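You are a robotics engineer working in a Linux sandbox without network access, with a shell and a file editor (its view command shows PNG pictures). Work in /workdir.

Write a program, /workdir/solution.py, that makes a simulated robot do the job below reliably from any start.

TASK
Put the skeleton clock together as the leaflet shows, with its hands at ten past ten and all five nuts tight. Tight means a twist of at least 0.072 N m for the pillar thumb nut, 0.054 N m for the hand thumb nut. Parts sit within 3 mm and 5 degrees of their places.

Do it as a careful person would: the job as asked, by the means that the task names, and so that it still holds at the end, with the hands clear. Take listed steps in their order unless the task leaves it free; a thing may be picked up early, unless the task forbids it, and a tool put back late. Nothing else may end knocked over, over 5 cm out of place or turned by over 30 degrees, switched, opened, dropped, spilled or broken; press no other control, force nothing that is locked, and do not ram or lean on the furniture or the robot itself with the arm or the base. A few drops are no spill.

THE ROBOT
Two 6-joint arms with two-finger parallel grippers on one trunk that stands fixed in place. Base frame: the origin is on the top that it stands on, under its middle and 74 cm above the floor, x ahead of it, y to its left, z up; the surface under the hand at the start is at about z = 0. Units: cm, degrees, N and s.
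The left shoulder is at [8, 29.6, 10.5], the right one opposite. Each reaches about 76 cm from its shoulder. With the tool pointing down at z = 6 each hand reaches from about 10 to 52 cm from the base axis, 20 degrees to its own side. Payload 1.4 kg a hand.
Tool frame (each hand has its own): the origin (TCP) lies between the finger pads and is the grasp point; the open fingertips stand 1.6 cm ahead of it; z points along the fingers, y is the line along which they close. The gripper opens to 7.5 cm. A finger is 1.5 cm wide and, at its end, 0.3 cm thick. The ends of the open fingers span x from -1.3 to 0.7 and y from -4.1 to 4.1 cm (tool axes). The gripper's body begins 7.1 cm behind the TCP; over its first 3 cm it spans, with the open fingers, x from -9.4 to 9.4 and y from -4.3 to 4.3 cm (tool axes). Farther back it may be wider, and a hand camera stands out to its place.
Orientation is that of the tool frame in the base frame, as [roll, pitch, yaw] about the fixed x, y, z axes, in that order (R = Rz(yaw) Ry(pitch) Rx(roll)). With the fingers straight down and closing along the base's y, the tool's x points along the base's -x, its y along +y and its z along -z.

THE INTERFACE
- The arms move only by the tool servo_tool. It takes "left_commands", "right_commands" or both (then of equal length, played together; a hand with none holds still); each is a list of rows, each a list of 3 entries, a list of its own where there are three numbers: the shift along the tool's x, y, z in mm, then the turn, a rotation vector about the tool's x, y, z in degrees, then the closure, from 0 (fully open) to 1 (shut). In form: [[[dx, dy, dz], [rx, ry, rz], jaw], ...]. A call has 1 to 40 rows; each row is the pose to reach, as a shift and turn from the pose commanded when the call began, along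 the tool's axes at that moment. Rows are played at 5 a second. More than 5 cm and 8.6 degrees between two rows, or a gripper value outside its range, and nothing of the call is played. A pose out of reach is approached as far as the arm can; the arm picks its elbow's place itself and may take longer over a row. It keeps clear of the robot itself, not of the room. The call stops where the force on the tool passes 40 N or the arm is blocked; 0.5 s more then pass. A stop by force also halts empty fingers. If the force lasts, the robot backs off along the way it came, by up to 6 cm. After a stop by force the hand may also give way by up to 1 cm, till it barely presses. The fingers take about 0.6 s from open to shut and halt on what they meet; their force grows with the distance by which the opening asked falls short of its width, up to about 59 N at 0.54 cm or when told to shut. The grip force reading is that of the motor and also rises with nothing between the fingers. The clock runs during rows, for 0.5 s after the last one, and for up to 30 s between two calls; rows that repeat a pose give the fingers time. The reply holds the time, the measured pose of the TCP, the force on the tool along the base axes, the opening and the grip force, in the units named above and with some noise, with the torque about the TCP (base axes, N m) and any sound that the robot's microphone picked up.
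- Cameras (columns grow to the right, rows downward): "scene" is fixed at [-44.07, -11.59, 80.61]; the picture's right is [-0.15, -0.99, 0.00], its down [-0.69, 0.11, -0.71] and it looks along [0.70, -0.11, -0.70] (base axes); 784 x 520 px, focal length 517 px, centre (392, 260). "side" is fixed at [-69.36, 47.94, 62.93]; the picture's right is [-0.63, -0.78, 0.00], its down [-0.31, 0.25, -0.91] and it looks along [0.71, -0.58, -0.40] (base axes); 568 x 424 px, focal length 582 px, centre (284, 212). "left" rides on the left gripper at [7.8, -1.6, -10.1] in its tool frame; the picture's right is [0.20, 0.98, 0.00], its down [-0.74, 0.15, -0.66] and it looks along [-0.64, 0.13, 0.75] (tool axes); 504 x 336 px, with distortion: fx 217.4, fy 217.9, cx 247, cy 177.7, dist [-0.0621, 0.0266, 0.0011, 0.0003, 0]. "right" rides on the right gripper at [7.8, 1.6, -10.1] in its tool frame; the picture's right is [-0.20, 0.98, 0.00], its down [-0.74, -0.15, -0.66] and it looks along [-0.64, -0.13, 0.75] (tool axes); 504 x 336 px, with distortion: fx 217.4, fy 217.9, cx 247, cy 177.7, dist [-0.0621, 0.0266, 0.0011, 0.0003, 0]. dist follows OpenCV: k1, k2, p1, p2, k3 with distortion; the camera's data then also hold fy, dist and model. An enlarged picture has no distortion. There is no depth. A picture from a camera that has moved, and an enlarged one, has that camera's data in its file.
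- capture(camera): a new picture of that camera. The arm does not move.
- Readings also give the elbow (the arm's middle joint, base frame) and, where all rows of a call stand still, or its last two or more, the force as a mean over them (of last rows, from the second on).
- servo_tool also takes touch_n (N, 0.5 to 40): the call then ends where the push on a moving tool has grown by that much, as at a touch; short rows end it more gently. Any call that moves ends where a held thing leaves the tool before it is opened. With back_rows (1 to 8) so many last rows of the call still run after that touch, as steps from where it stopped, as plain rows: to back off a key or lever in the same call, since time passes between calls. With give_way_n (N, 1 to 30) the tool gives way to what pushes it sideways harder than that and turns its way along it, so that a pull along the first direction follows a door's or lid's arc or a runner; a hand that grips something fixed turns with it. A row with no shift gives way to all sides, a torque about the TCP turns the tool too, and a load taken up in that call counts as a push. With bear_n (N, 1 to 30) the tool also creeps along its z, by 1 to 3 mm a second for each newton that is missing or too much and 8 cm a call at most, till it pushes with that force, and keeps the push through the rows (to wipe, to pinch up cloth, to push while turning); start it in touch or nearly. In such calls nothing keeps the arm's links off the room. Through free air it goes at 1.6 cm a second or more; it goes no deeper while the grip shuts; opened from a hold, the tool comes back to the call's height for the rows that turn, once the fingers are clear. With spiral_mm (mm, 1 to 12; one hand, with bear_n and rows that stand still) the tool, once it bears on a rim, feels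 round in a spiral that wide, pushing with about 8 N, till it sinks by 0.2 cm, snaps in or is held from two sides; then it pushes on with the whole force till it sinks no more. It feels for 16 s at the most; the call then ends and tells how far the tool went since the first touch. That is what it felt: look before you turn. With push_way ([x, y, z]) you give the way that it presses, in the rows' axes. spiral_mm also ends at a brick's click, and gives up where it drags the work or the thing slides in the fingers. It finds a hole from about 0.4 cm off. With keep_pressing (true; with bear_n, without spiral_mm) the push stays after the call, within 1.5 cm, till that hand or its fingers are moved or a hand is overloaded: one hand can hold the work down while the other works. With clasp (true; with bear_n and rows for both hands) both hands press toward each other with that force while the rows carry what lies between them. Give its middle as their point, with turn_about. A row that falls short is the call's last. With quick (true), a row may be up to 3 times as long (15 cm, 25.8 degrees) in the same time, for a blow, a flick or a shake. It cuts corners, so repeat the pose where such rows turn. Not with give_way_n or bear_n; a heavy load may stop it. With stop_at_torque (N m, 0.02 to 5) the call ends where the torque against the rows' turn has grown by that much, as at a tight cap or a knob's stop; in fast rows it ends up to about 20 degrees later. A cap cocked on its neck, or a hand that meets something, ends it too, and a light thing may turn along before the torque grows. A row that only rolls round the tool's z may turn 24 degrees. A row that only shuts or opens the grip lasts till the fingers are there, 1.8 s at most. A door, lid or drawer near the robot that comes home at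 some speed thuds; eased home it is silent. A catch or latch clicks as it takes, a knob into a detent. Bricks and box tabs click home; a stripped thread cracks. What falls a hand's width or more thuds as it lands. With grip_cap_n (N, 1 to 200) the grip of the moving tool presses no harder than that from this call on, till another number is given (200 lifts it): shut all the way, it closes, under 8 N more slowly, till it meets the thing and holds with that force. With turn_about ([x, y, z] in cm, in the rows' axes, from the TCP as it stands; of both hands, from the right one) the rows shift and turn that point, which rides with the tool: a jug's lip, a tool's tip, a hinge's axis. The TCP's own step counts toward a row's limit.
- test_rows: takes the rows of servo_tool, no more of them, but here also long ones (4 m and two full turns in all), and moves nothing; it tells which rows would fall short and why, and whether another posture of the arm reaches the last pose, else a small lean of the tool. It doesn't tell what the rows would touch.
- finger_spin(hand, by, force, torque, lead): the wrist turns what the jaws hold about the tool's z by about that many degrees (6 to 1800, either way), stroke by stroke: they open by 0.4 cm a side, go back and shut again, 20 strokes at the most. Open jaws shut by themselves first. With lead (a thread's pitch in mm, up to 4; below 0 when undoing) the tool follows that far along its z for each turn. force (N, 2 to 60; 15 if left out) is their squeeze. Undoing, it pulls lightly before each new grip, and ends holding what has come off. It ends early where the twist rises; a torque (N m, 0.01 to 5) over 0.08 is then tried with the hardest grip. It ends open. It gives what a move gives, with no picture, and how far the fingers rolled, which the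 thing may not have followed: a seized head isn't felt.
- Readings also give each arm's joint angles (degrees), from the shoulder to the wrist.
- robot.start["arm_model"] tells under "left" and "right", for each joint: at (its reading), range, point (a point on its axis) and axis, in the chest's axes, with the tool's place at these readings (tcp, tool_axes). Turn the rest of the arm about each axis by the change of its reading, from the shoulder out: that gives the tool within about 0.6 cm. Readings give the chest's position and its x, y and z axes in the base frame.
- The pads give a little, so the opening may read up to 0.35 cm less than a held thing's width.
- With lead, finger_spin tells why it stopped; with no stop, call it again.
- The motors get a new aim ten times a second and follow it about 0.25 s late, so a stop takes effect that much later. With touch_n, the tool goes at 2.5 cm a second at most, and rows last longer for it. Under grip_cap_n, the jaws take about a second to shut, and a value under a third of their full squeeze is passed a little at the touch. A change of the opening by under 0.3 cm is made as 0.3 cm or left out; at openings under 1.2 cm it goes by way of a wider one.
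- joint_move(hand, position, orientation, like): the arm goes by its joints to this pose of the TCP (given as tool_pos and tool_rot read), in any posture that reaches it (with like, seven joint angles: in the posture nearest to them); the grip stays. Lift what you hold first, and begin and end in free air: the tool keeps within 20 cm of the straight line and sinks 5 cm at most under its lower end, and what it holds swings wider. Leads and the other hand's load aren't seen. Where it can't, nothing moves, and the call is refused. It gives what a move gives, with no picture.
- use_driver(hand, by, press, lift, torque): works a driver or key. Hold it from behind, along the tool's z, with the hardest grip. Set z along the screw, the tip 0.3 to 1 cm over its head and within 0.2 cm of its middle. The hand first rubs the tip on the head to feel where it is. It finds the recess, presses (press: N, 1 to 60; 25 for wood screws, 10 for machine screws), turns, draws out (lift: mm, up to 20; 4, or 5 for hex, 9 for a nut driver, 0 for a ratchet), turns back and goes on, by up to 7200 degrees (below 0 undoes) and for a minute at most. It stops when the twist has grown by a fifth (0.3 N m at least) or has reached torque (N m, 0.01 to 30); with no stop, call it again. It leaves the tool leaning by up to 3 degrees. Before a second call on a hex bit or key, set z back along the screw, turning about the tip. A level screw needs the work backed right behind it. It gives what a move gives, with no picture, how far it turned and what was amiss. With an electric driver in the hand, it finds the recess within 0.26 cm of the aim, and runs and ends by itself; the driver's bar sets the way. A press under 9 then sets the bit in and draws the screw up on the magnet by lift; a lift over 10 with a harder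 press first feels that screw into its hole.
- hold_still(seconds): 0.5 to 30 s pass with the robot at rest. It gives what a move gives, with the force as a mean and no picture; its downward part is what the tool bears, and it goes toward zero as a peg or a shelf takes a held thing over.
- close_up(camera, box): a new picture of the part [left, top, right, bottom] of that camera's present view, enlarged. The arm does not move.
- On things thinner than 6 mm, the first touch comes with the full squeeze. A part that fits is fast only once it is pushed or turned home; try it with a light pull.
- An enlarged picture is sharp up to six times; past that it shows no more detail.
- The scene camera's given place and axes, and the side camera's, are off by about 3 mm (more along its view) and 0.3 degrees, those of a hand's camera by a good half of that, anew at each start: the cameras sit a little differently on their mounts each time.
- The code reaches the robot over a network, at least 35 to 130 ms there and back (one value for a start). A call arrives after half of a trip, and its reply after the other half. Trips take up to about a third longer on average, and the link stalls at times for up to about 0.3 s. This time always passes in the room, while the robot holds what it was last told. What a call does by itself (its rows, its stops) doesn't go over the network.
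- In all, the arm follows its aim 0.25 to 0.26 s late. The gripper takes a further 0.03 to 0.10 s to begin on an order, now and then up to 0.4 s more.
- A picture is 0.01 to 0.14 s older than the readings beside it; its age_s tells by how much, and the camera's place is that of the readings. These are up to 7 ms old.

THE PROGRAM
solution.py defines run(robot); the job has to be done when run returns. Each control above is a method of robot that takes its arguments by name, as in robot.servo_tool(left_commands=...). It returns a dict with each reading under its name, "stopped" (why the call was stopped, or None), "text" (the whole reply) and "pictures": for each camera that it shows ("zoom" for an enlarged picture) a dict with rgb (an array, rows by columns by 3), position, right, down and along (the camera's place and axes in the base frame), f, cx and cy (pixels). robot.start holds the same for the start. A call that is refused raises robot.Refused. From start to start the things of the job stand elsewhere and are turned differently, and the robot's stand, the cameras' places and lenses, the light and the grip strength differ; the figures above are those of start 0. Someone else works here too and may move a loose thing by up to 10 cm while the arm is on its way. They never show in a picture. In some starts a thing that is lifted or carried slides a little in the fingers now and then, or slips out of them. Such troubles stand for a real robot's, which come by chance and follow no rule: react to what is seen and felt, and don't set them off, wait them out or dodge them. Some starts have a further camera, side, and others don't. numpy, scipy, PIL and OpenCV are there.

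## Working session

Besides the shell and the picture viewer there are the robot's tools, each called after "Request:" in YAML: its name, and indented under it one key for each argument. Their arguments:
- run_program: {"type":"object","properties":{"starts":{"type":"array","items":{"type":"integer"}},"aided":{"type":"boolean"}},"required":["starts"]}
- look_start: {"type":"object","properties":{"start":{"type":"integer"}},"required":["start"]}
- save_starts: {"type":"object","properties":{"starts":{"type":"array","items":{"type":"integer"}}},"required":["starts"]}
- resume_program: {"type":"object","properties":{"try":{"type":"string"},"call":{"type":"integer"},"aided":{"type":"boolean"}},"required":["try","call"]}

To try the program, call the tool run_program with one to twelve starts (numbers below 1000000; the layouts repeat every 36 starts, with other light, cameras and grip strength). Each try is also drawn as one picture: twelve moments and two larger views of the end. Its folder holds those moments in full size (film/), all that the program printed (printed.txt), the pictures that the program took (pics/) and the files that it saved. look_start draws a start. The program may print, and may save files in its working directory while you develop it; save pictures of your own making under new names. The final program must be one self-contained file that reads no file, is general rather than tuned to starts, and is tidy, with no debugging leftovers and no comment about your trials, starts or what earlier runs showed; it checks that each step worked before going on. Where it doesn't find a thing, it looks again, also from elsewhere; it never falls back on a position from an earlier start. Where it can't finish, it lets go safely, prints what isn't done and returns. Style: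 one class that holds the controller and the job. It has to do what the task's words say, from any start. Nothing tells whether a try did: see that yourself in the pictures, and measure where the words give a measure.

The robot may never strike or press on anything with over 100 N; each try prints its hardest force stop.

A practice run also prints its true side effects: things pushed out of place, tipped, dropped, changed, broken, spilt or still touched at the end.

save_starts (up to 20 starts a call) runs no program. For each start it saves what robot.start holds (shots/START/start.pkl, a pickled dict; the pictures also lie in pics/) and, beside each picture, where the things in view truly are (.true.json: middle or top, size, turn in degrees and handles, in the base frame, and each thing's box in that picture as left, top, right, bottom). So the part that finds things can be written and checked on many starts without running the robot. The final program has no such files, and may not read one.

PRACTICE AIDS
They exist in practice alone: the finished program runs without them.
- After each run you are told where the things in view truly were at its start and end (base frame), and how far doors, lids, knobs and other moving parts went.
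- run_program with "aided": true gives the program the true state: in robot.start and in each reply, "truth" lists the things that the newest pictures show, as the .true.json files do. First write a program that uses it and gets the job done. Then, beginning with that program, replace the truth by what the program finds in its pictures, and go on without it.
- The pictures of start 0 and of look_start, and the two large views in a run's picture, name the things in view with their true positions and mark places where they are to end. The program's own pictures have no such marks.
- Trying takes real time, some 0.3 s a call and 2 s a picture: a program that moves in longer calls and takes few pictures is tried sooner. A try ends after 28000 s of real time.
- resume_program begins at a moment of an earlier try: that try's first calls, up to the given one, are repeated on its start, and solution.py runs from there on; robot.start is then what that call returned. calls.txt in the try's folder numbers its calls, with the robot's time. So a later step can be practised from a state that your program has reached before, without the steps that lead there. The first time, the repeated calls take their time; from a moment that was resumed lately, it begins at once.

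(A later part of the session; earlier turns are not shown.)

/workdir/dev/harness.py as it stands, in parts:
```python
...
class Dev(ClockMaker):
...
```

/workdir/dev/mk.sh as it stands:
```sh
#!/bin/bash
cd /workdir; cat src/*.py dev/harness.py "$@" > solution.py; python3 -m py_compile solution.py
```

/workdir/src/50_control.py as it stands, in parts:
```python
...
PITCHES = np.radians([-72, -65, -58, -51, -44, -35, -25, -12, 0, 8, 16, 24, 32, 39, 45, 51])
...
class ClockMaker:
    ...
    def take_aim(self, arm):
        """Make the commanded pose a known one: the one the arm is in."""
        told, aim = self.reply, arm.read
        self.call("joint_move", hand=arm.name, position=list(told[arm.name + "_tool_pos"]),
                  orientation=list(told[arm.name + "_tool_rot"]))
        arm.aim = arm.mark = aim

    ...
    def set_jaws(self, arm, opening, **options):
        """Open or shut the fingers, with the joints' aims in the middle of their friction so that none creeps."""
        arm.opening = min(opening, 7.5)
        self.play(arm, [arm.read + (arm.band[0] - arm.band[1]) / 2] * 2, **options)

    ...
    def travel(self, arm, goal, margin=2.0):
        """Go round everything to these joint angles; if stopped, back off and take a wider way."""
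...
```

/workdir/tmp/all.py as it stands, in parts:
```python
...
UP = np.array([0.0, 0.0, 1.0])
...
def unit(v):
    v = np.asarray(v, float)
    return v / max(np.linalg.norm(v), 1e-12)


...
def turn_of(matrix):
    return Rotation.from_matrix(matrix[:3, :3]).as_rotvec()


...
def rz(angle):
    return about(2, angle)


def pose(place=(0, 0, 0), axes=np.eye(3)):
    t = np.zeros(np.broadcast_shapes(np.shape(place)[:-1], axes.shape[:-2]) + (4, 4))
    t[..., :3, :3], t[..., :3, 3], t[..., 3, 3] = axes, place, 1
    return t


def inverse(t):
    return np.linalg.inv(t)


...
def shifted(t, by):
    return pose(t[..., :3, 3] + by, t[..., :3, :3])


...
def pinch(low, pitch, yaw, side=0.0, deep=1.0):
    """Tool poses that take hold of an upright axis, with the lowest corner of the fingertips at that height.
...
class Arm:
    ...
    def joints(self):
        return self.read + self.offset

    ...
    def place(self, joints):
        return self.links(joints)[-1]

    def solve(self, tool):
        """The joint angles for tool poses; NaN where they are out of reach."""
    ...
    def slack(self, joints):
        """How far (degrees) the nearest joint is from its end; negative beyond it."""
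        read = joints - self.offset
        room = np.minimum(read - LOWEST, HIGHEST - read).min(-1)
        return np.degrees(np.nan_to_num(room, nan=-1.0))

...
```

Request:
run_program:
  starts: [0,3,5,6,7,16,26,35,19,10,24,33]

```text
start 0: the program ran to its end; ended at 803 s after 588 calls; force stops 0; side effects: none; picture: runs/038_start0/film.png
truly, at the start (base frame, cm): clock backboard middle [35.7, -25.7, 6.3], turned -41.0 degrees; mainspring barrel middle [25.8, -7.1, 2.4], turned -145.0 degrees; large clock wheel middle [-0.1, -15.2, 1.8], turned 16.0 degrees; copper clock wheel middle [-7.3, -8.5, 1.9], turned -47.0 degrees; escape wheel middle [24.2, -40.3, 2.2], turned -174.0 degrees; clock anchor middle [40.8, -12.2, 2.2], turned -20.0 degrees; clock front plate middle [46.1, -41.5, 1.2], turned -49.0 degrees; cannon pinion middle [18.2, 0.6, 2.4], turned -7.0 degrees; minute wheel middle [22.4, 8.0, 0.7], turned 151.0 degrees; hour wheel middle [36.6, -3.7, 1.1], turned 110.0 degrees; clock dial middle [38.2, -58.6, 1.3], turned -166.0 degrees; hour hand middle [68.3, -47.9, 0.4], turned -175.0 degrees; minute hand middle [74.3, -27.3, 0.4], turned -1.0 degrees; pillar thumb nut middle [53.7, -35.0, 0.5], turned 143.0 degrees; pillar thumb nut middle [53.5, -27.2, 0.5], turned 26.0 degrees; pillar thumb nut middle [61.0, -41.2, 0.5], turned 29.0 degrees
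truly, at the end (base frame, cm): clock backboard middle [35.7, -25.7, 6.3], turned -41.0 degrees; mainspring barrel middle [32.7, -24.2, 4.0], turned 144.0 degrees; large clock wheel middle [35.7, -25.7, 4.4], turned -59.0 degrees; copper clock wheel middle [38.6, -26.6, 4.5], turned 76.0 degrees; escape wheel middle [38.5, -23.8, 4.8], turned -80.0 degrees; clock anchor middle [36.9, -22.5, 4.8], turned -41.0 degrees; clock front plate middle [35.7, -25.8, 8.3], turned -41.0 degrees; cannon pinion middle [35.6, -25.7, 9.7], turned -77.0 degrees; minute wheel middle [36.2, -28.1, 9.0], turned 69.0 degrees; hour wheel middle [35.6, -25.7, 9.8], turned 128.0 degrees; clock dial middle [35.6, -25.7, 8.7], turned -41.0 degrees; hour hand middle [35.3, -24.2, 10.5], turned 13.0 degrees; minute hand middle [74.3, -27.3, 0.4], turned -1.0 degrees; pillar thumb nut middle [53.7, -35.0, 0.5], turned 143.0 degrees; pillar thumb nut middle [53.5, -27.2, 0.5], turned 26.0 degrees; pillar thumb nut middle [61.0, -41.2, 0.5], turned 29.0 degrees
missing []
FAILED Trouble('the minute hand cannot be reached') ['run:1993', 'fit_part:1895', 'advance:1843']

start 3: the program ran to its end; ended at 1245 s after 886 calls; force stops 0; side effects: none; picture: runs/038_start3/film.png
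truly, at the start (base frame, cm): clock backboard middle [25.5, -8.1, 6.3], turned 5.0 degrees; mainspring barrel middle [43.1, 29.3, 2.2], turned 163.0 degrees; large clock wheel middle [26.6, 10.1, 2.8], turned -64.0 degrees; copper clock wheel middle [46.8, 19.3, 1.9], turned -85.0 degrees; escape wheel middle [7.8, 15.3, 2.2], turned -150.0 degrees; clock anchor middle [18.0, 33.2, 2.2], turned -9.0 degrees; clock front plate middle [29.4, -30.1, 1.2], turned -76.0 degrees; cannon pinion middle [38.2, -11.2, 1.4], turned 73.0 degrees; minute wheel middle [13.9, 21.3, 0.7], turned 140.0 degrees; hour wheel middle [13.3, 7.6, 1.1], turned -15.0 degrees; clock dial middle [18.9, -48.0, 1.3], turned -40.0 degrees; hour hand middle [50.3, -47.2, 0.4], turned -31.0 degrees; minute hand middle [39.3, -53.8, 0.4], turned -10.0 degrees; pillar thumb nut middle [48.9, -17.1, 0.5], turned 130.0 degrees; pillar thumb nut middle [47.5, -10.4, 0.5], turned -172.0 degrees; pillar thumb nut middle [45.0, -21.2, 0.5], turned -151.0 degrees
truly, at the end (base frame, cm): clock backboard middle [25.5, -8.1, 6.3], turned 5.0 degrees; mainspring barrel middle [22.3, -9.1, 4.0], turned -46.0 degrees; large clock wheel middle [25.5, -8.1, 4.4], turned -73.0 degrees; copper clock wheel middle [28.1, -6.6, 4.5], turned -79.0 degrees; escape wheel middle [26.1, -4.7, 4.8], turned 152.0 degrees; clock anchor middle [24.0, -4.9, 4.8], turned 6.0 degrees; clock front plate middle [25.5, -8.1, 8.3], turned 5.0 degrees; cannon pinion middle [25.5, -8.1, 9.7], turned 95.0 degrees; minute wheel middle [27.5, -9.3, 9.0], turned -144.0 degrees; hour wheel middle [25.4, -8.0, 9.8], turned 4.0 degrees; clock dial middle [25.4, -8.1, 8.7], turned 5.0 degrees; hour hand middle [24.2, -7.3, 10.5],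 turned 62.0 degrees; minute hand middle [27.4, -6.7, 11.2], turned -55.0 degrees; pillar thumb nut middle [48.9, -17.1, 0.5], turned 130.0 degrees; pillar thumb nut middle [41.7, -30.9, 0.5], turned -112.0 degrees; hand thumb nut middle [25.5, -8.1, 12.9], turned 143.0 degrees
missing []
done

start 5: the program ran to its end; ended at 1190 s after 886 calls; force stops 0; side effects: none; picture: runs/038_start5/film.png
truly, at the start (base frame, cm): clock backboard middle [29.8, -8.2, 6.3], turned -88.0 degrees; mainspring barrel middle [15.4, -15.2, 1.4], turned 112.0 degrees; large clock wheel middle [41.2, 9.1, 2.8], turned 121.0 degrees; copper clock wheel middle [48.8, 7.2, 2.9], turned -20.0 degrees; escape wheel middle [53.5, 27.4, 1.1], turned -96.0 degrees; clock anchor middle [39.1, 33.1, 2.2], turned -115.0 degrees; clock front plate middle [28.4, -28.3, 1.2], turned -94.0 degrees; cannon pinion middle [43.3, -4.0, 1.4], turned -108.0 degrees; minute wheel middle [49.3, 14.9, 1.7], turned -54.0 degrees; hour wheel middle [15.0, 13.9, 1.1], turned 170.0 degrees; clock dial middle [18.7, -44.5, 1.3], turned 14.0 degrees; hour hand middle [32.2, -50.4, 0.4], turned -101.0 degrees; minute hand middle [40.3, -36.9, 0.4], turned -58.0 degrees; pillar thumb nut middle [42.7, -17.5, 0.5], turned -19.0 degrees; pillar thumb nut middle [48.5, -25.4, 0.5], turned -107.0 degrees; pillar thumb nut middle [44.0, -25.3, 0.5], turned -135.0 degrees
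truly, at the end (base frame, cm): clock backboard middle [29.8, -8.2, 6.3], turned -88.0 degrees; mainspring barrel middle [28.9, -5.0, 4.0], turned 158.0 degrees; large clock wheel middle [29.8, -8.3, 4.4], turned 96.0 degrees; copper clock wheel middle [31.2, -10.9, 4.5], turned -34.0 degrees; escape wheel middle [33.1, -9.0, 4.8], turned 37.0 degrees; clock anchor middle [33.1, -7.0, 4.8], turned -88.0 degrees; clock front plate middle [29.8, -8.2, 8.3], turned -88.0 degrees; minute wheel middle [28.5, -10.2, 9.0], turned -83.0 degrees; hour wheel middle [29.8, -8.1, 9.8], turned 113.0 degrees; clock dial middle [29.8, -8.1, 8.7], turned -89.0 degrees; hour hand middle [30.6, -6.9, 10.5], turned -34.0 degrees; minute hand middle [31.0, -10.2, 11.2], turned -149.0 degrees; pillar thumb nut middle [42.7, -17.5, 0.5], turned -19.0 degrees; pillar thumb nut middle [48.5, -25.4, 0.5], turned -107.0 degrees; pillar thumb nut middle [44.0, -25.3, 0.5], turned -135.0 degrees; pillar thumb nut middle [50.0, -20.9, 0.5], turned 17.0 degrees
missing []
done

start 6: the program ran to its end; ended at 1125 s after 747 calls; force stops 0; side effects: none; picture: runs/038_start6/film.png
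truly, at the start (base frame, cm): clock backboard middle [22.5, -16.7, 6.3], turned -160.0 degrees; mainspring barrel middle [14.4, 16.5, 1.4], turned -107.0 degrees; large clock wheel middle [35.2, 0.6, 2.8], turned -91.0 degrees; copper clock wheel middle [21.6, -1.6, 1.9], turned 118.0 degrees; escape wheel middle [36.4, 20.6, 3.2], turned -172.0 degrees; clock anchor middle [44.4, -10.4, 2.2], turned 154.0 degrees; clock front plate middle [28.6, -35.0, 1.2], turned 8.0 degrees; cannon pinion middle [50.4, 8.4, 0.5], turned 103.0 degrees; minute wheel middle [32.6, 6.5, 1.7], turned 79.0 degrees; hour wheel middle [45.6, 19.7, 2.1], turned -64.0 degrees; clock dial middle [13.2, -52.5, 1.3], turned -54.0 degrees; hour hand middle [43.8, -56.4, 0.4], turned 44.0 degrees; minute hand middle [34.9, -62.4, 0.4], turned -111.0 degrees; pillar thumb nut middle [38.4, -19.9, 0.5], turned -171.0 degrees; pillar thumb nut middle [50.9, -41.4, 0.5], turned -28.0 degrees; pillar thumb nut middle [18.0, -30.0, 0.5], turned -56.0 degrees
truly, at the end (base frame, cm): clock backboard middle [22.6, -16.2, 6.3], turned -161.0 degrees; mainspring barrel middle [25.4, -14.4, 4.0], turned -148.0 degrees; large clock wheel middle [22.6, -16.2, 4.4], turned -118.0 degrees; copper clock wheel middle [20.4, -18.3, 4.5], turned 125.0 degrees; escape wheel middle [22.8, -19.7, 4.8], turned 72.0 degrees; clock anchor middle [24.8, -19.0, 4.8], turned -161.0 degrees; clock front plate middle [22.6, -16.2, 8.3], turned -161.0 degrees; cannon pinion middle [21.3, -2.2, 0.5], turned -31.0 degrees; minute wheel middle [20.3, -15.5, 9.0], turned 22.0 degrees; hour wheel middle [45.6, 19.7, 2.1], turned -64.0 degrees; clock dial middle [13.2, -52.5, 1.3], turned -54.0 degrees; hour hand middle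 [43.8, -56.4, 0.4], turned 44.0 degrees; minute hand middle [34.9, -62.4, 0.4], turned -111.0 degrees; pillar thumb nut middle [38.4, -19.9, 0.5], turned -171.0 degrees; pillar thumb nut middle [50.9, -41.4, 0.5], turned -28.0 degrees; pillar thumb nut middle [18.0, -30.0, 0.5], turned -56.0 degrees
missing []
FAILED Trouble('the cannon pinion does not go down to its seat') ['advance:1849', 'put_on:1744', 'thread:1739']

start 7: the program ran to its end; ended at 910 s after 652 calls; force stops 0; side effects: none; picture: runs/038_start7/film.png
truly, at the start (base frame, cm): clock backboard middle [22.0, 23.3, 6.3], turned 93.0 degrees; mainspring barrel middle [36.8, 43.7, 2.4], turned -110.0 degrees; large clock wheel middle [7.5, 47.1, 1.8], turned 19.0 degrees; copper clock wheel middle [39.5, 54.5, 2.9], turned -29.0 degrees; escape wheel middle [41.6, 30.3, 2.2], turned -59.0 degrees; clock anchor middle [47.3, 57.0, 3.2], turned 43.0 degrees; clock front plate middle [35.6, 6.4, 1.2], turned 7.0 degrees; cannon pinion middle [34.6, 58.2, 2.4], turned 75.0 degrees; minute wheel middle [34.1, 16.2, 0.7], turned 127.0 degrees; hour wheel middle [24.1, 47.8, 1.7], turned 45.0 degrees; clock dial middle [20.7, -10.6, 1.3], turned -178.0 degrees; hour hand middle [33.0, -15.1, 0.4], turned -63.0 degrees; minute hand middle [41.7, -9.7, 0.4], turned 101.0 degrees; pillar thumb nut middle [42.2, 24.7, 0.5], turned 12.0 degrees; pillar thumb nut middle [47.0, 20.7, 0.5], turned -149.0 degrees; pillar thumb nut middle [45.6, -2.3, 0.5], turned 169.0 degrees
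truly, at the end (base frame, cm): clock backboard middle [22.0, 23.3, 6.3], turned 93.0 degrees; mainspring barrel middle [22.9, 20.2, 4.0], turned 178.0 degrees; large clock wheel middle [22.0, 23.3, 4.4], turned -98.0 degrees; copper clock wheel middle [20.5, 26.0, 4.5], turned 0.0 degrees; escape wheel middle [18.6, 24.0, 4.8], turned -147.0 degrees; clock anchor middle [18.7, 22.0, 4.8], turned 93.0 degrees; clock front plate middle [22.0, 23.3, 8.3], turned 93.0 degrees; cannon pinion middle [22.0, 23.4, 9.7], turned 32.0 degrees; minute wheel middle [23.2, 25.4, 9.0], turned 175.0 degrees; hour wheel middle [22.0, 23.4, 9.8], turned -19.0 degrees; clock dial middle [22.0, 23.4, 8.7], turned 93.0 degrees; hour hand middle [21.3, 22.1, 10.5], turned 149.0 degrees; minute hand middle [20.7, 25.4, 11.4], turned 32.0 degrees; pillar thumb nut middle [42.2, 24.7, 0.5], turned 12.0 degrees; pillar thumb nut middle [47.0, 20.7, 0.5], turned -149.0 degrees; pillar thumb nut middle [45.6, -2.3, 0.5], turned 169.0 degrees
missing []
done

start 16: the program ran to its end; ended at 1081 s after 877 calls; force stops 0; side effects: none; picture: runs/038_start16/film.png
truly, at the start (base frame, cm): clock backboard middle [39.0, 2.5, 6.3], turned -86.0 degrees; mainspring barrel middle [21.3, 26.4, 2.1], turned -119.0 degrees; large clock wheel middle [28.2, 48.4, 1.8], turned 0.0 degrees; copper clock wheel middle [22.3, 1.6, 1.9], turned -17.0 degrees; escape wheel middle [43.1, 28.9, 3.2], turned 107.0 degrees; clock anchor middle [12.2, 0.0, 2.2], turned -93.0 degrees; clock front plate middle [31.1, -17.8, 1.2], turned -82.0 degrees; cannon pinion middle [56.8, 25.0, 1.4], turned 19.0 degrees; minute wheel middle [32.2, 16.1, 1.7], turned -91.0 degrees;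 hour wheel middle [47.8, 16.6, 1.1], turned -109.0 degrees; clock dial middle [29.3, -34.0, 1.3], turned -105.0 degrees; hour hand middle [54.8, -41.8, 0.4], turned 116.0 degrees; minute hand middle [31.9, -45.6, 0.4], turned 83.0 degrees; pillar thumb nut middle [42.7, -17.8, 0.5], turned -130.0 degrees; pillar thumb nut middle [43.5, -13.3, 0.5], turned 32.0 degrees; pillar thumb nut middle [39.5, -27.6, 0.5], turned 161.0 degrees
truly, at the end (base frame, cm): clock backboard middle [39.0, 2.5, 6.3], turned -86.0 degrees; mainspring barrel middle [37.9, 5.7, 4.0], turned 135.0 degrees; large clock wheel middle [39.0, 2.5, 4.4], turned -88.0 degrees; copper clock wheel middle [40.5, 0.0, 4.5], turned -37.0 degrees; escape wheel middle [42.3, 1.9, 4.8], turned -15.0 degrees; clock anchor middle [42.2, 4.0, 4.8], turned -85.0 degrees; clock front plate middle [38.9, 2.5, 8.3], turned -86.0 degrees; cannon pinion middle [39.0, 2.5, 9.7], turned -15.0 degrees; minute wheel middle [37.6, 0.5, 9.0], turned -90.0 degrees; hour wheel middle [39.0, 2.5, 9.8], turned -166.0 degrees; clock dial middle [38.9, 2.5, 8.7], turned -86.0 degrees; hour hand middle [10.0, 2.4, 0.4], turned -103.0 degrees; wheel peg board middle [33.3, 27.0, 1.0], turned -90.0 degrees
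missing []
FAILED Trouble('the arm was stopped on its way down') ['advance:1848', 'pick:1628', 'stroke:926']

start 26: the program ran to its end; ended at 1023 s after 756 calls; force stops 0; side effects: none; picture: runs/038_start26/film.png
truly, at the start (base frame, cm): clock backboard middle [40.2, 3.0, 6.3], turned -171.0 degrees; mainspring barrel middle [11.7, 2.6, 1.4], turned 149.0 degrees; large clock wheel middle [21.5, 41.6, 1.8], turned -105.0 degrees; copper clock wheel middle [21.3, 15.6, 2.9], turned -165.0 degrees; escape wheel middle [21.8, 3.5, 2.2], turned -84.0 degrees; clock anchor middle [31.1, 19.8, 3.2], turned -143.0 degrees; clock front plate middle [25.5, -19.3, 1.2], turned -98.0 degrees; cannon pinion middle [29.3, 43.0, 1.4], turned -16.0 degrees; minute wheel middle [16.8, 23.3, 1.4], turned -143.0 degrees; hour wheel middle [38.6, 22.5, 2.1], turned -110.0 degrees; clock dial middle [24.3, -40.4, 1.3], turned 13.0 degrees; hour hand middle [35.9, -33.1, 0.4], turned -121.0 degrees; minute hand middle [56.9, -40.5, 0.4], turned -162.0 degrees; pillar thumb nut middle [45.2, -8.5, 0.5], turned 103.0 degrees; pillar thumb nut middle [42.8, -12.9, 0.5], turned -2.0 degrees; pillar thumb nut middle [49.3, -10.2, 0.5], turned -172.0 degrees
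truly, at the end (base frame, cm): clock backboard middle [40.2, 3.0, 6.3], turned -171.0 degrees; mainspring barrel middle [43.2, 4.4, 4.0], turned -141.0 degrees; large clock wheel middle [40.2, 3.0, 4.4], turned 164.0 degrees; copper clock wheel middle [37.7, 1.4, 4.5], turned 157.0 degrees; escape wheel middle [39.8, -0.4, 4.8], turned -89.0 degrees; clock anchor middle [41.9, 0.0, 4.8], turned -171.0 degrees; clock front plate middle [40.1, 3.1, 8.3], turned -171.0 degrees; cannon pinion middle [40.2, 3.1, 9.7], turned -86.0 degrees; minute wheel middle [38.0, 4.1, 9.0], turned 69.0 degrees; hour wheel middle [40.2, 3.1, 9.8], turned -130.0 degrees; clock dial middle [40.1, 3.1, 8.7], turned -171.0 degrees; hour hand middle [41.5, 2.5, 10.5], turned -116.0 degrees; minute hand middle [38.3, 1.6, 11.2], turned 128.0 degrees; pillar thumb nut middle [45.2, -8.5, 0.5], turned 103.0 degrees; pillar thumb nut middle [42.8, -12.9, 0.5], turned -2.0 degrees; pillar thumb nut middle [49.3, -10.2, 0.5], turned -172.0 degrees
missing []
done

start 35: the program ran to its end; ended at 767 s after 555 calls; force stops 0; side effects: none; picture: runs/038_start35/film.png
truly, at the start (base frame, cm): clock backboard middle [33.6, 12.2, 6.3], turned -99.0 degrees; mainspring barrel middle [23.1, 43.2, 2.4], turned -29.0 degrees; large clock wheel middle [49.4, 35.3, 1.8], turned -43.0 degrees; copper clock wheel middle [29.1, 57.6, 1.9], turned -63.0 degrees; escape wheel middle [20.3, 19.8, 2.2], turned -62.0 degrees; clock anchor middle [34.9, 31.7, 3.2], turned -123.0 degrees; clock front plate middle [21.5, -9.5, 1.2], turned -61.0 degrees; cannon pinion middle [20.4, 36.4, 0.5], turned 91.0 degrees; minute wheel middle [54.4, 43.2, 0.7], turned -37.0 degrees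; hour wheel middle [22.9, 30.5, 2.1], turned 157.0 degrees; clock dial middle [26.2, -27.9, 1.3], turned 5.0 degrees; hour hand middle [49.4, -25.1, 0.4], turned -95.0 degrees; minute hand middle [38.2, -39.5, 0.4], turned 77.0 degrees; pillar thumb nut middle [42.4, -0.6, 0.5], turned -50.0 degrees; pillar thumb nut middle [41.4, -7.8, 0.5], turned -83.0 degrees; pillar thumb nut middle [42.5, -12.6, 0.5], turned 24.0 degrees
truly, at the end (base frame, cm): clock backboard middle [33.6, 12.2, 6.3], turned -99.0 degrees; mainspring barrel middle [33.4, 15.5, 4.0], turned -158.0 degrees; large clock wheel middle [33.7, 12.2, 4.4], turned -102.0 degrees; copper clock wheel middle [34.5, 9.3, 4.5], turned -153.0 degrees; escape wheel middle [36.8, 10.8, 4.8], turned -89.0 degrees; clock anchor middle [37.1, 12.9, 4.8], turned -99.0 degrees; clock front plate middle [33.6, 12.2, 8.3], turned -99.0 degrees; cannon pinion middle [12.3, 5.5, 0.5], turned 16.0 degrees; minute wheel middle [31.9, 10.5, 9.0], turned -119.0 degrees; hour wheel middle [22.9, 30.5, 2.1], turned 157.0 degrees; clock dial middle [26.2, -27.9, 1.3], turned 5.0 degrees; hour hand middle [49.4, -25.1, 0.4], turned -95.0 degrees; minute hand middle [38.2, -39.5, 0.4], turned 77.0 degrees; pillar thumb nut middle [42.4, -0.6, 0.5], turned -50.0 degrees; pillar thumb nut middle [41.4, -7.8, 0.5], turned -83.0 degrees; pillar thumb nut middle [42.5, -12.6, 0.5], turned 24.0 degrees
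missing []
FAILED Trouble('the arm was stopped on its way down') ['advance:1848', 'pick:1628', 'stroke:926']

start 19: the program ran to its end; ended at 1397 s after 1079 calls; force stops 0; side effects: none; picture: runs/038_start19/film.png
truly, at the start (base frame, cm): clock backboard middle [30.8, 22.0, 6.3], turned -90.0 degrees; mainspring barrel middle [44.4, 26.3, 1.4], turned -156.0 degrees; large clock wheel middle [12.2, 57.6, 1.8], turned -154.0 degrees; copper clock wheel middle [29.9, 56.9, 2.9], turned -82.0 degrees; escape wheel middle [27.1, 45.4, 1.1], turned -93.0 degrees; clock anchor middle [33.9, 64.5, 2.2], turned 7.0 degrees; clock front plate middle [25.1, 2.2, 1.2], turned 140.0 degrees; cannon pinion middle [49.5, 56.1, 2.4], turned 152.0 degrees; minute wheel middle [45.4, 50.6, 1.7], turned -15.0 degrees; hour wheel middle [16.2, 36.7, 1.1], turned -135.0 degrees; clock dial middle [16.7, -16.1, 1.3], turned 144.0 degrees; hour hand middle [47.6, -12.8, 0.4], turned 159.0 degrees; minute hand middle [48.4, -27.2, 0.4], turned -118.0 degrees; pillar thumb nut middle [44.7, 16.5, 0.5], turned 107.0 degrees; pillar thumb nut middle [49.3, 16.6, 0.5], turned 0.0 degrees; pillar thumb nut middle [51.1, -7.0, 0.5], turned 163.0 degrees
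truly, at the end (base frame, cm): clock backboard middle [30.8, 22.0, 6.3], turned -90.0 degrees; mainspring barrel middle [30.0, 25.3, 4.0], turned -65.0 degrees; large clock wheel middle [30.8, 22.0, 4.4], turned 117.0 degrees; copper clock wheel middle [32.1, 19.3, 4.5], turned -155.0 degrees; escape wheel middle [34.1, 21.1, 4.8], turned 69.0 degrees; clock anchor middle [34.1, 23.2, 4.8], turned -90.0 degrees; clock front plate middle [30.8, 22.0, 8.3], turned -89.0 degrees; cannon pinion middle [30.8, 22.0, 9.7], turned 105.0 degrees; minute wheel middle [29.4, 20.1, 9.0], turned -89.0 degrees; hour wheel middle [30.8, 22.0, 9.8], turned 165.0 degrees; clock dial middle [30.8, 22.1, 8.7], turned -90.0 degrees; hour hand middle [31.7, 23.2, 10.5], turned -35.0 degrees; minute hand middle [32.0, 20.0, 11.2], turned -150.0 degrees; pillar thumb nut middle [44.7, 16.5, 0.5], turned 107.0 degrees; pillar thumb nut middle [49.3, 16.6, 0.5], turned 0.0 degrees; pillar thumb nut middle [51.1, -7.0, 0.5], turned 163.0 degrees
missing []
done

start 10: the program ran to its end; ended at 908 s after 691 calls; force stops 0; side effects: none; picture: runs/038_start10/film.png
truly, at the start (base frame, cm): clock backboard middle [29.4, -16.4, 6.3], turned -79.0 degrees; mainspring barrel middle [29.9, 24.5, 1.4], turned -52.0 degrees; large clock wheel middle [14.1, 21.0, 1.8], turned -42.0 degrees; copper clock wheel middle [15.1, -21.8, 1.9], turned -66.0 degrees; escape wheel middle [11.1, -2.5, 2.2], turned 63.0 degrees; clock anchor middle [41.9, 13.7, 3.2], turned 103.0 degrees; clock front plate middle [29.5, -37.6, 1.2], turned -70.0 degrees; cannon pinion middle [14.9, 14.8, 1.4], turned -132.0 degrees; minute wheel middle [37.2, 6.5, 1.7], turned -94.0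 degrees; hour wheel middle [42.8, -8.4, 1.1], turned -102.0 degrees; clock dial middle [13.8, -56.4, 1.3], turned 168.0 degrees; hour hand middle [41.0, -49.7, 0.4], turned 6.0 degrees; minute hand middle [58.5, -56.2, 0.4], turned -4.0 degrees; pillar thumb nut middle [39.1, -29.5, 0.5], turned 171.0 degrees; pillar thumb nut middle [44.8, -32.4, 0.5], turned -62.0 degrees; pillar thumb nut middle [43.3, -37.2, 0.5], turned -47.0 degrees
truly, at the end (base frame, cm): clock backboard middle [29.4, -16.4, 6.3], turned -79.0 degrees; mainspring barrel middle [28.0, -13.4, 4.0], turned -116.0 degrees; copper clock wheel middle [31.2, -18.8, 4.5], turned -85.0 degrees; escape wheel middle [32.8, -16.6, 4.8], turned -2.0 degrees; clock anchor middle [32.5, -14.6, 4.8], turned -80.0 degrees; clock front plate middle [29.4, -16.4, 8.3], turned -79.0 degrees; minute wheel middle [28.4, -18.6, 9.0], turned -69.0 degrees; hour wheel middle [29.4, -16.4, 9.8], turned -92.0 degrees; clock dial middle [29.3, -16.4, 8.7], turned -79.0 degrees; hour hand middle [30.0, -15.0, 10.5], turned -23.0 degrees; minute hand middle [31.1, -18.1, 11.2], turned -136.0 degrees; pillar thumb nut middle [39.1, -29.5, 0.5], turned 171.0 degrees; pillar thumb nut middle [44.8, -32.4, 0.5], turned -62.0 degrees; pillar thumb nut middle [43.3, -37.2, 0.5], turned -47.0 degrees; pillar thumb nut middle [43.4, -42.0, 0.5], turned 59.0 degrees; hand thumb nut middle [29.4, -16.4, 12.9], turned -87.0 degrees
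missing []
done

start 24: the program ran to its end; ended at 383 s after 274 calls; force stops 0; side effects: none; picture: runs/038_start24/film.png
truly, at the start (base frame, cm): clock backboard middle [29.8, 18.2, 6.3], turned 102.0 degrees; mainspring barrel middle [15.3, 30.4, 1.9], turned -155.0 degrees; large clock wheel middle [33.4, 59.6, 1.8], turned -80.0 degrees; copper clock wheel middle [11.1, 53.4, 1.9], turned 174.0 degrees; escape wheel middle [43.3, 38.1, 2.2], turned -87.0 degrees; clock anchor middle [46.6, 45.9, 2.2], turned 29.0 degrees; clock front plate middle [12.0, -1.3, 1.2], turned 90.0 degrees; cannon pinion middle [3.5, 43.1, 1.4], turned 157.0 degrees; minute wheel middle [32.2, 33.3, 1.7], turned 82.0 degrees; hour wheel middle [38.9, 51.7, 2.1], turned 162.0 degrees; clock dial middle [21.8, -33.4, 1.3], turned -147.0 degrees; hour hand middle [23.1, -13.4, 0.4], turned -52.0 degrees; minute hand middle [52.1, -28.1, 0.4], turned -136.0 degrees; pillar thumb nut middle [37.9, 5.1, 0.5], turned -65.0 degrees; hand thumb nut middle [48.6, -18.3, 0.5], turned -38.0 degrees; leaflet middle [57.3, 20.4, 13.3], turned -91.0 degrees
truly, at the end (base frame, cm): clock backboard middle [29.8, 18.2, 6.3], turned 102.0 degrees; mainspring barrel middle [15.3, 30.4, 1.9], turned -155.0 degrees; large clock wheel middle [33.4, 59.6, 1.8], turned -80.0 degrees; copper clock wheel middle [11.1, 53.4, 1.9], turned 174.0 degrees; escape wheel middle [43.3, 38.1, 2.2], turned -87.0 degrees; clock anchor middle [46.6, 45.9, 2.2], turned 29.0 degrees; clock front plate middle [12.0, -1.3, 1.2], turned 90.0 degrees; cannon pinion middle [3.5, 43.1, 1.4], turned 157.0 degrees; minute wheel middle [32.2, 33.3, 1.7], turned 82.0 degrees; hour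 wheel middle [38.9, 51.7, 2.1], turned 162.0 degrees; clock dial middle [21.8, -33.4, 1.3], turned -147.0 degrees; hour hand middle [23.1, -13.4, 0.4], turned -52.0 degrees; minute hand middle [52.1, -28.1, 0.4], turned -136.0 degrees; pillar thumb nut middle [37.9, 5.1, 0.5], turned -65.0 degrees; wheel peg board middle [28.3, 42.0, 1.0], turned -90.0 degrees; leaflet middle [57.3, 20.4, 13.3], turned -91.0 degrees
missing []
FAILED Trouble('the barrel cannot be reached') ['run:1993', 'fit_part:1895', 'advance:1843']

start 33: the program ran to its end; ended at 893 s after 632 calls; force stops 0; side effects: none; picture: runs/038_start33/film.png
truly, at the start (base frame, cm): clock backboard middle [24.9, 3.6, 6.3], turned 10.0 degrees; mainspring barrel middle [33.9, 30.1, 2.4], turned -78.0 degrees; large clock wheel middle [52.0, 31.0, 1.8], turned 98.0 degrees; copper clock wheel middle [8.7, 16.5, 1.4], turned 52.0 degrees; escape wheel middle [42.1, 11.2, 2.2], turned -137.0 degrees; clock anchor middle [31.5, -11.0, 2.2], turned -174.0 degrees; clock front plate middle [17.9, -15.9, 1.2], turned -6.0 degrees; cannon pinion middle [25.4, 37.2, 2.4], turned -31.0 degrees; minute wheel middle [40.6, 39.9, 1.2], turned 48.0 degrees; hour wheel middle [41.8, 18.0, 2.1], turned -101.0 degrees; clock dial middle [23.6, -35.5, 1.3], turned -28.0 degrees; hour hand middle [51.8, -42.3, 0.4], turned -136.0 degrees; minute hand middle [40.3, -43.5, 0.4], turned -81.0 degrees; pillar thumb nut middle [40.0, -5.9, 0.5], turned -114.0 degrees; pillar thumb nut middle [40.4, -15.5, 0.5], turned 99.0 degrees; pillar thumb nut middle [39.1, -11.9, 0.5], turned 36.0 degrees
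truly, at the end (base frame, cm): clock backboard middle [24.9, 3.6, 6.3], turned 10.0 degrees; mainspring barrel middle [21.8, 2.2, 4.0], turned 158.0 degrees; large clock wheel middle [24.9, 3.5, 4.4], turned 49.0 degrees; copper clock wheel middle [27.3, 5.3, 4.5], turned 120.0 degrees; escape wheel middle [25.2, 7.0, 4.8], turned 156.0 degrees; clock anchor middle [23.1, 6.7, 4.8], turned 10.0 degrees; clock front plate middle [24.8, 3.6, 8.3], turned 10.0 degrees; cannon pinion middle [24.9, 3.5, 9.7], turned -85.0 degrees; minute wheel middle [27.0, 2.6, 9.0], turned -77.0 degrees; hour wheel middle [24.9, 3.5, 9.8], turned -145.0 degrees; clock dial middle [24.8, 3.6, 8.7], turned 9.0 degrees; hour hand middle [23.5, 4.1, 10.5], turned 65.0 degrees; minute hand middle [26.6, 5.1, 11.2], turned -50.0 degrees; pillar thumb nut middle [40.0, -5.9, 0.5], turned -114.0 degrees; pillar thumb nut middle [40.4, -15.5, 0.5], turned 99.0 degrees; pillar thumb nut middle [39.1, -11.9, 0.5], turned 36.0 degrees
missing []
done
```

```bash
cd /workdir; pkill -f "sleep 120"; sort -k3 -n tmp/mem.txt | tail -1; grep -v Mem tmp/mem.txt | sort -n | tail -1; for s in 0 3 5 6 7 16 26 35 19 10 24 33; do echo "== $s $(tail -n 40 runs/038_start$s/log.txt | grep -o '^\[[^]]*\]' | tail -1)"; grep "TROUBLE\|missed the pin\|!!" runs/038_start$s/log.txt | sed 's/left joints allow.*//; s/right joints allow.*//; s/hand out of reach, approached as far as the arm can//' | cut -c1-170 | head -24; done
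```

```text
Mem:            3984        1571        1731          13         963        2413
9.13 3.84 1.60 10/187 8781
== 0 [585 t797 c90]
[543 t736 c85] TROUBLE the minute hand slipped out of the fingers
[561 t758 c88] TROUBLE the fingers do not get to the minute hand
[564 t763 c88] TROUBLE the minute hand cannot be reached
[571 t774 c89] TROUBLE the minute hand cannot be reached
[578 t785 c89] TROUBLE the minute hand cannot be reached
[585 t797 c90] TROUBLE the minute hand cannot be reached
== 3 [885 t1239 c104]
   !! 317 servo_tool stopped in row 9 (right hand): the held thing left the tool; the commanded pose is now the measured one | time: 451.4 
[318 t452 c59] TROUBLE the front plate slipped out of the fingers
[338 t467 c61] TROUBLE the front plate is not where it was
[378 t522 c65] missed the pin 1
[393 t543 c65] missed the pin 2
[468 t651 c70] TROUBLE the minute wheel does not go onto its pin
[539 t760 c76] TROUBLE the minute wheel does not go onto its pin
[626 t891 c83] TROUBLE the cannon pinion is not where it was
== 5 [885 t1185 c163]
[689 t948 c147] missed the pin 1
[872 t1172 c162] missed the pin 1
== 6 [747 t1125 c116]
[385 t525 c74] TROUBLE the escape wheel does not go down to its seat
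[562 t814 c93] TROUBLE the cannon pinion does not go down to its seat
[635 t940 c104] TROUBLE the cannon pinion does not go down to its seat
[686 t1020 c109] TROUBLE the cannon pinion does not go down to its seat
[736 t1101 c115] TROUBLE the cannon pinion does not go down to its seat
== 7 [651 t906 c112]
[68 t97 c23] TROUBLE on the way no free way for the arm
   !! 450 servo_tool stopped in row 9 (left hand): the held thing left the tool; the commanded pose is now the measured one | time: 616.5 
[451 t617 c95] TROUBLE the dial slipped out of the fingers
[561 t776 c105] TROUBLE the fingers do not get to the minute hand
== 16 [873 t1075 c179]
   !! 182 servo_tool None | time: 195.8 left : row 25 (row 25: the arm would meet the robot's body; short by 1.2 cm and 2.0 degrees) 
   !! 184 servo_tool None | time: 197.4 left : row 1 (row 1: the arm would meet the robot's body; short by 0.3 cm and 0.0 degrees) 
   !! 186 servo_tool None | time: 199.3 left : row 3 (row 3: the arm would meet the robot's body; short by 0.9 cm and 1.0 degrees) 
   !! 188 servo_tool None | time: 200.9 left : row 1 (row 1: the arm would meet the robot's body; short by 0.5 cm and 1.0 degrees) 
[413 t518 c119] TROUBLE the escape wheel is not where it was
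[707 t844 c165] TROUBLE the fingers do not get to the cannon pinion
   !! 838 servo_tool None | time: 1023.0 right : row 4 (row 4: the arm would meet the robot's body; short by 0.5 cm and 0.0 degrees) 
   !! 841 servo_tool None | time: 1025.5 right : row 1 (row 1: the arm would meet the robot's body; short by 1.5 cm and 1.0 degrees) 
   !! 847 servo_tool None | time: 1041.0 left : row 3 (row 3: the arm would meet the robot's body; short by 0.7 cm and 1.0 degrees) 
[848 t1042 c177] TROUBLE the arm was stopped on its way down
   !! 855 servo_tool None | time: 1050.8 left : row 2 (row 2: the arm would meet the robot's body; short by 0.4 cm and 0.0 degrees) 
[856 t1052 c178] TROUBLE the arm was stopped on its way down
   !! 863 servo_tool None | time: 1061.4 left : row 3 (row 3: the arm would meet the robot's body; short by 0.7 cm and 1.0 degrees) 
[864 t1062 c179] TROUBLE the arm was stopped on its way down
   !! 872 servo_tool None | time: 1074.0 left : row 3 (row 3: the arm would meet the robot's body; short by 1.0 cm and 1.0 degrees) 
[873 t1075 c179] TROUBLE the arm was stopped on its way down
== 26 [755 t1017 c96]
[239 t327 c54] TROUBLE the anchor is not where it was
   !! 289 servo_tool stopped in row 6 (right hand): the held thing left the tool; the commanded pose is now the measured one | time: 408.8 
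[290 t410 c61] TROUBLE the anchor slipped out of the fingers
[550 t754 c81] TROUBLE the hour wheel does not go onto its pin
== 35 [552 t763 c110]
[391 t518 c85] TROUBLE out of reach
[467 t628 c91] missed the pin 1
[487 t650 c93] TROUBLE the cannon pinion is not where it was
   !! 529 servo_tool None | time: 723.3 left : row 10 (row 10: the arm would meet the robot's body; short by 0.5 cm and 1.0 degrees) 
[530 t724 c102] TROUBLE the arm was stopped on its way down
   !! 536 servo_tool None | time: 735.7 left : row 10 (row 10: the arm would meet the robot's body; short by 0.5 cm and 0.0 degrees) 
[537 t736 c105] TROUBLE the arm was stopped on its way down
   !! 543 servo_tool None | time: 748.1 left : row 10 (row 10: the arm would meet the robot's body; short by 0.5 cm and 0.0 degrees) 
[544 t749 c108] TROUBLE the arm was stopped on its way down
   !! 551 servo_tool None | time: 761.9 left : row 10 (row 10: the arm would meet the robot's body; short by 0.4 cm and 0.0 degrees) 
[552 t763 c110] TROUBLE the arm was stopped on its way down
== 19 [1078 t1394 c166]
[433 t513 c102] TROUBLE the anchor is not where it was
[461 t553 c107] TROUBLE the anchor slipped out of the fingers
[500 t613 c114] TROUBLE the anchor is not where it was
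[666 t872 c132] missed the pin 1
== 10 [690 t903 c87]
[134 t180 c43] TROUBLE the barrel is not where it was
[368 t501 c62] missed the pin 1
== 24 [272 t378 c86]
[201 t273 c76] TROUBLE the barrel is not where it was
[249 t326 c84] TROUBLE the barrel cannot be reached
[257 t349 c85] TROUBLE the barrel cannot be reached
[264 t362 c85] TROUBLE the barrel cannot be reached
[272 t378 c86] TROUBLE the barrel cannot be reached
== 33 [631 t887 c95]
```

```bash
cd /workdir && cat > dev/p8.py <<'EOF'
import re
@guard
def run(robot):
    c=Dev(robot); out=[]
    for a in c.arms: c.take_aim(a)
    for a in c.arms: c.travel(a,np.array([a.joints[0],-0.17,-0.3,-0.35,0,0]))
    for a in c.arms: c.travel(a,np.array([np.sign(a.base[1])*.7,-0.17,-0.3,-0.35,0,0]))
    rng=np.random.default_rng(1)
    for a in c.arms:
        n=0; c.set_jaws(a,3.0)
        while n<260:
            s=np.sign(a.base[1])
            if n%3==2: p=a.base*[1,1,0]+rz(rng.uniform(-2,2))@[rng.uniform(6,16),0,0]+UP*rng.choice([1,1,3,8,15])
            else: p=np.array([rng.uniform(-8,16),s*rng.uniform(-8,16),rng.choice([1,1,1,3,8,15,25,35])])
            T=pose(p)@pinch(0,rng.choice(PITCHES[4:]),rng.uniform(0,6.3))
            q=a.solve(T)
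            if not a.slack(q)>2: continue
            if n%3==2: q0=a.solve(shifted(T,unit((p-a.base)*[1,1,0])*14))
            else: q0=q+[s*rng.uniform(.3,.7),0,0,0,0,0]
            if not a.slack(q0)>2: continue
            pre=np.linspace(a.aim,q0,9)[1:]; qs=np.vstack([pre,np.linspace(q0,q,33)[1:]])
            steps=inverse(a.place(a.aim))@a.place(qs)
            r=robot.test_rows(**{a.name+'_commands':[[(10*t[:3,3]).tolist(),np.degrees(turn_of(t)).tolist(),.6] for t in steps]})
            out.append((a.name,qs,r['text'])); n+=1
    pickle.dump((robot.start,out),open('probe.pkl','wb'))
    print(out[0][2][:500]); print(out[1][2][:500])
EOF
dev/mk.sh dev/p8.py
```

```text
(no output)
```

Request:
run_program:
  starts: [3]

```text
start 3: the program ran to its end; ended at 96 s after 528 calls; force stops 0; side effects: none; picture: runs/039_start3/film.png
truly, at the start (base frame, cm): clock backboard middle [25.5, -8.1, 6.3], turned 5.0 degrees; mainspring barrel middle [43.1, 29.3, 2.2], turned 163.0 degrees; large clock wheel middle [26.6, 10.1, 2.8], turned -64.0 degrees; copper clock wheel middle [46.8, 19.3, 1.9], turned -85.0 degrees; escape wheel middle [7.8, 15.3, 2.2], turned -150.0 degrees; clock anchor middle [18.0, 33.2, 2.2], turned -9.0 degrees; clock front plate middle [29.4, -30.1, 1.2], turned -76.0 degrees; cannon pinion middle [38.2, -11.2, 1.4], turned 73.0 degrees; minute wheel middle [13.9, 21.3, 0.7], turned 140.0 degrees; hour wheel middle [13.3, 7.6, 1.1], turned -15.0 degrees; clock dial middle [18.9, -48.0, 1.3], turned -40.0 degrees; hour hand middle [50.3, -47.2, 0.4], turned -31.0 degrees; minute hand middle [39.3, -53.8, 0.4], turned -10.0 degrees; pillar thumb nut middle [48.9, -17.1, 0.5], turned 130.0 degrees; pillar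 thumb nut middle [47.5, -10.4, 0.5], turned -172.0 degrees; pillar thumb nut middle [45.0, -21.2, 0.5], turned -151.0 degrees
truly, at the end (base frame, cm): clock backboard middle [25.5, -8.1, 6.3], turned 5.0 degrees; mainspring barrel middle [43.1, 29.3, 2.2], turned 163.0 degrees; large clock wheel middle [26.6, 10.1, 2.8], turned -64.0 degrees; copper clock wheel middle [46.8, 19.3, 1.9], turned -85.0 degrees; escape wheel middle [7.8, 15.3, 2.2], turned -150.0 degrees; clock anchor middle [18.0, 33.2, 2.2], turned -9.0 degrees; clock front plate middle [29.4, -30.1, 1.2], turned -76.0 degrees; cannon pinion middle [38.2, -11.2, 1.4], turned 73.0 degrees; minute wheel middle [13.9, 21.3, 0.7], turned 140.0 degrees; hour wheel middle [13.3, 7.6, 1.1], turned -15.0 degrees; clock dial middle [18.9, -48.0, 1.3], turned -40.0 degrees; hour hand middle [50.3, -47.2, 0.4], turned -31.0 degrees; minute hand middle [39.3, -53.8, 0.4], turned -10.0 degrees; pillar thumb nut middle [48.9, -17.1, 0.5], turned 130.0 degrees; pillar thumb nut middle [41.7, -30.9, 0.5], turned -112.0 degrees; hand thumb nut middle [49.7, -28.7, 0.5], turned 92.0 degrees
every row is in reach
left hand would fall short: row 8, 16, 17, 18, 19, 20, 21, 22, 23, 24, 25, 26, 27, 28, 29, 30, 31, 32, 33, 34, 35, 36, 37, 38, 39, 40 (row 8: the arm would meet the robot's body; short by 4.0 cm and 201.0 degrees; no clear posture reaches the last pose from here; it does with the tool turned by [5.0, -14.0, 0.0] degrees about the base axes)
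done
```

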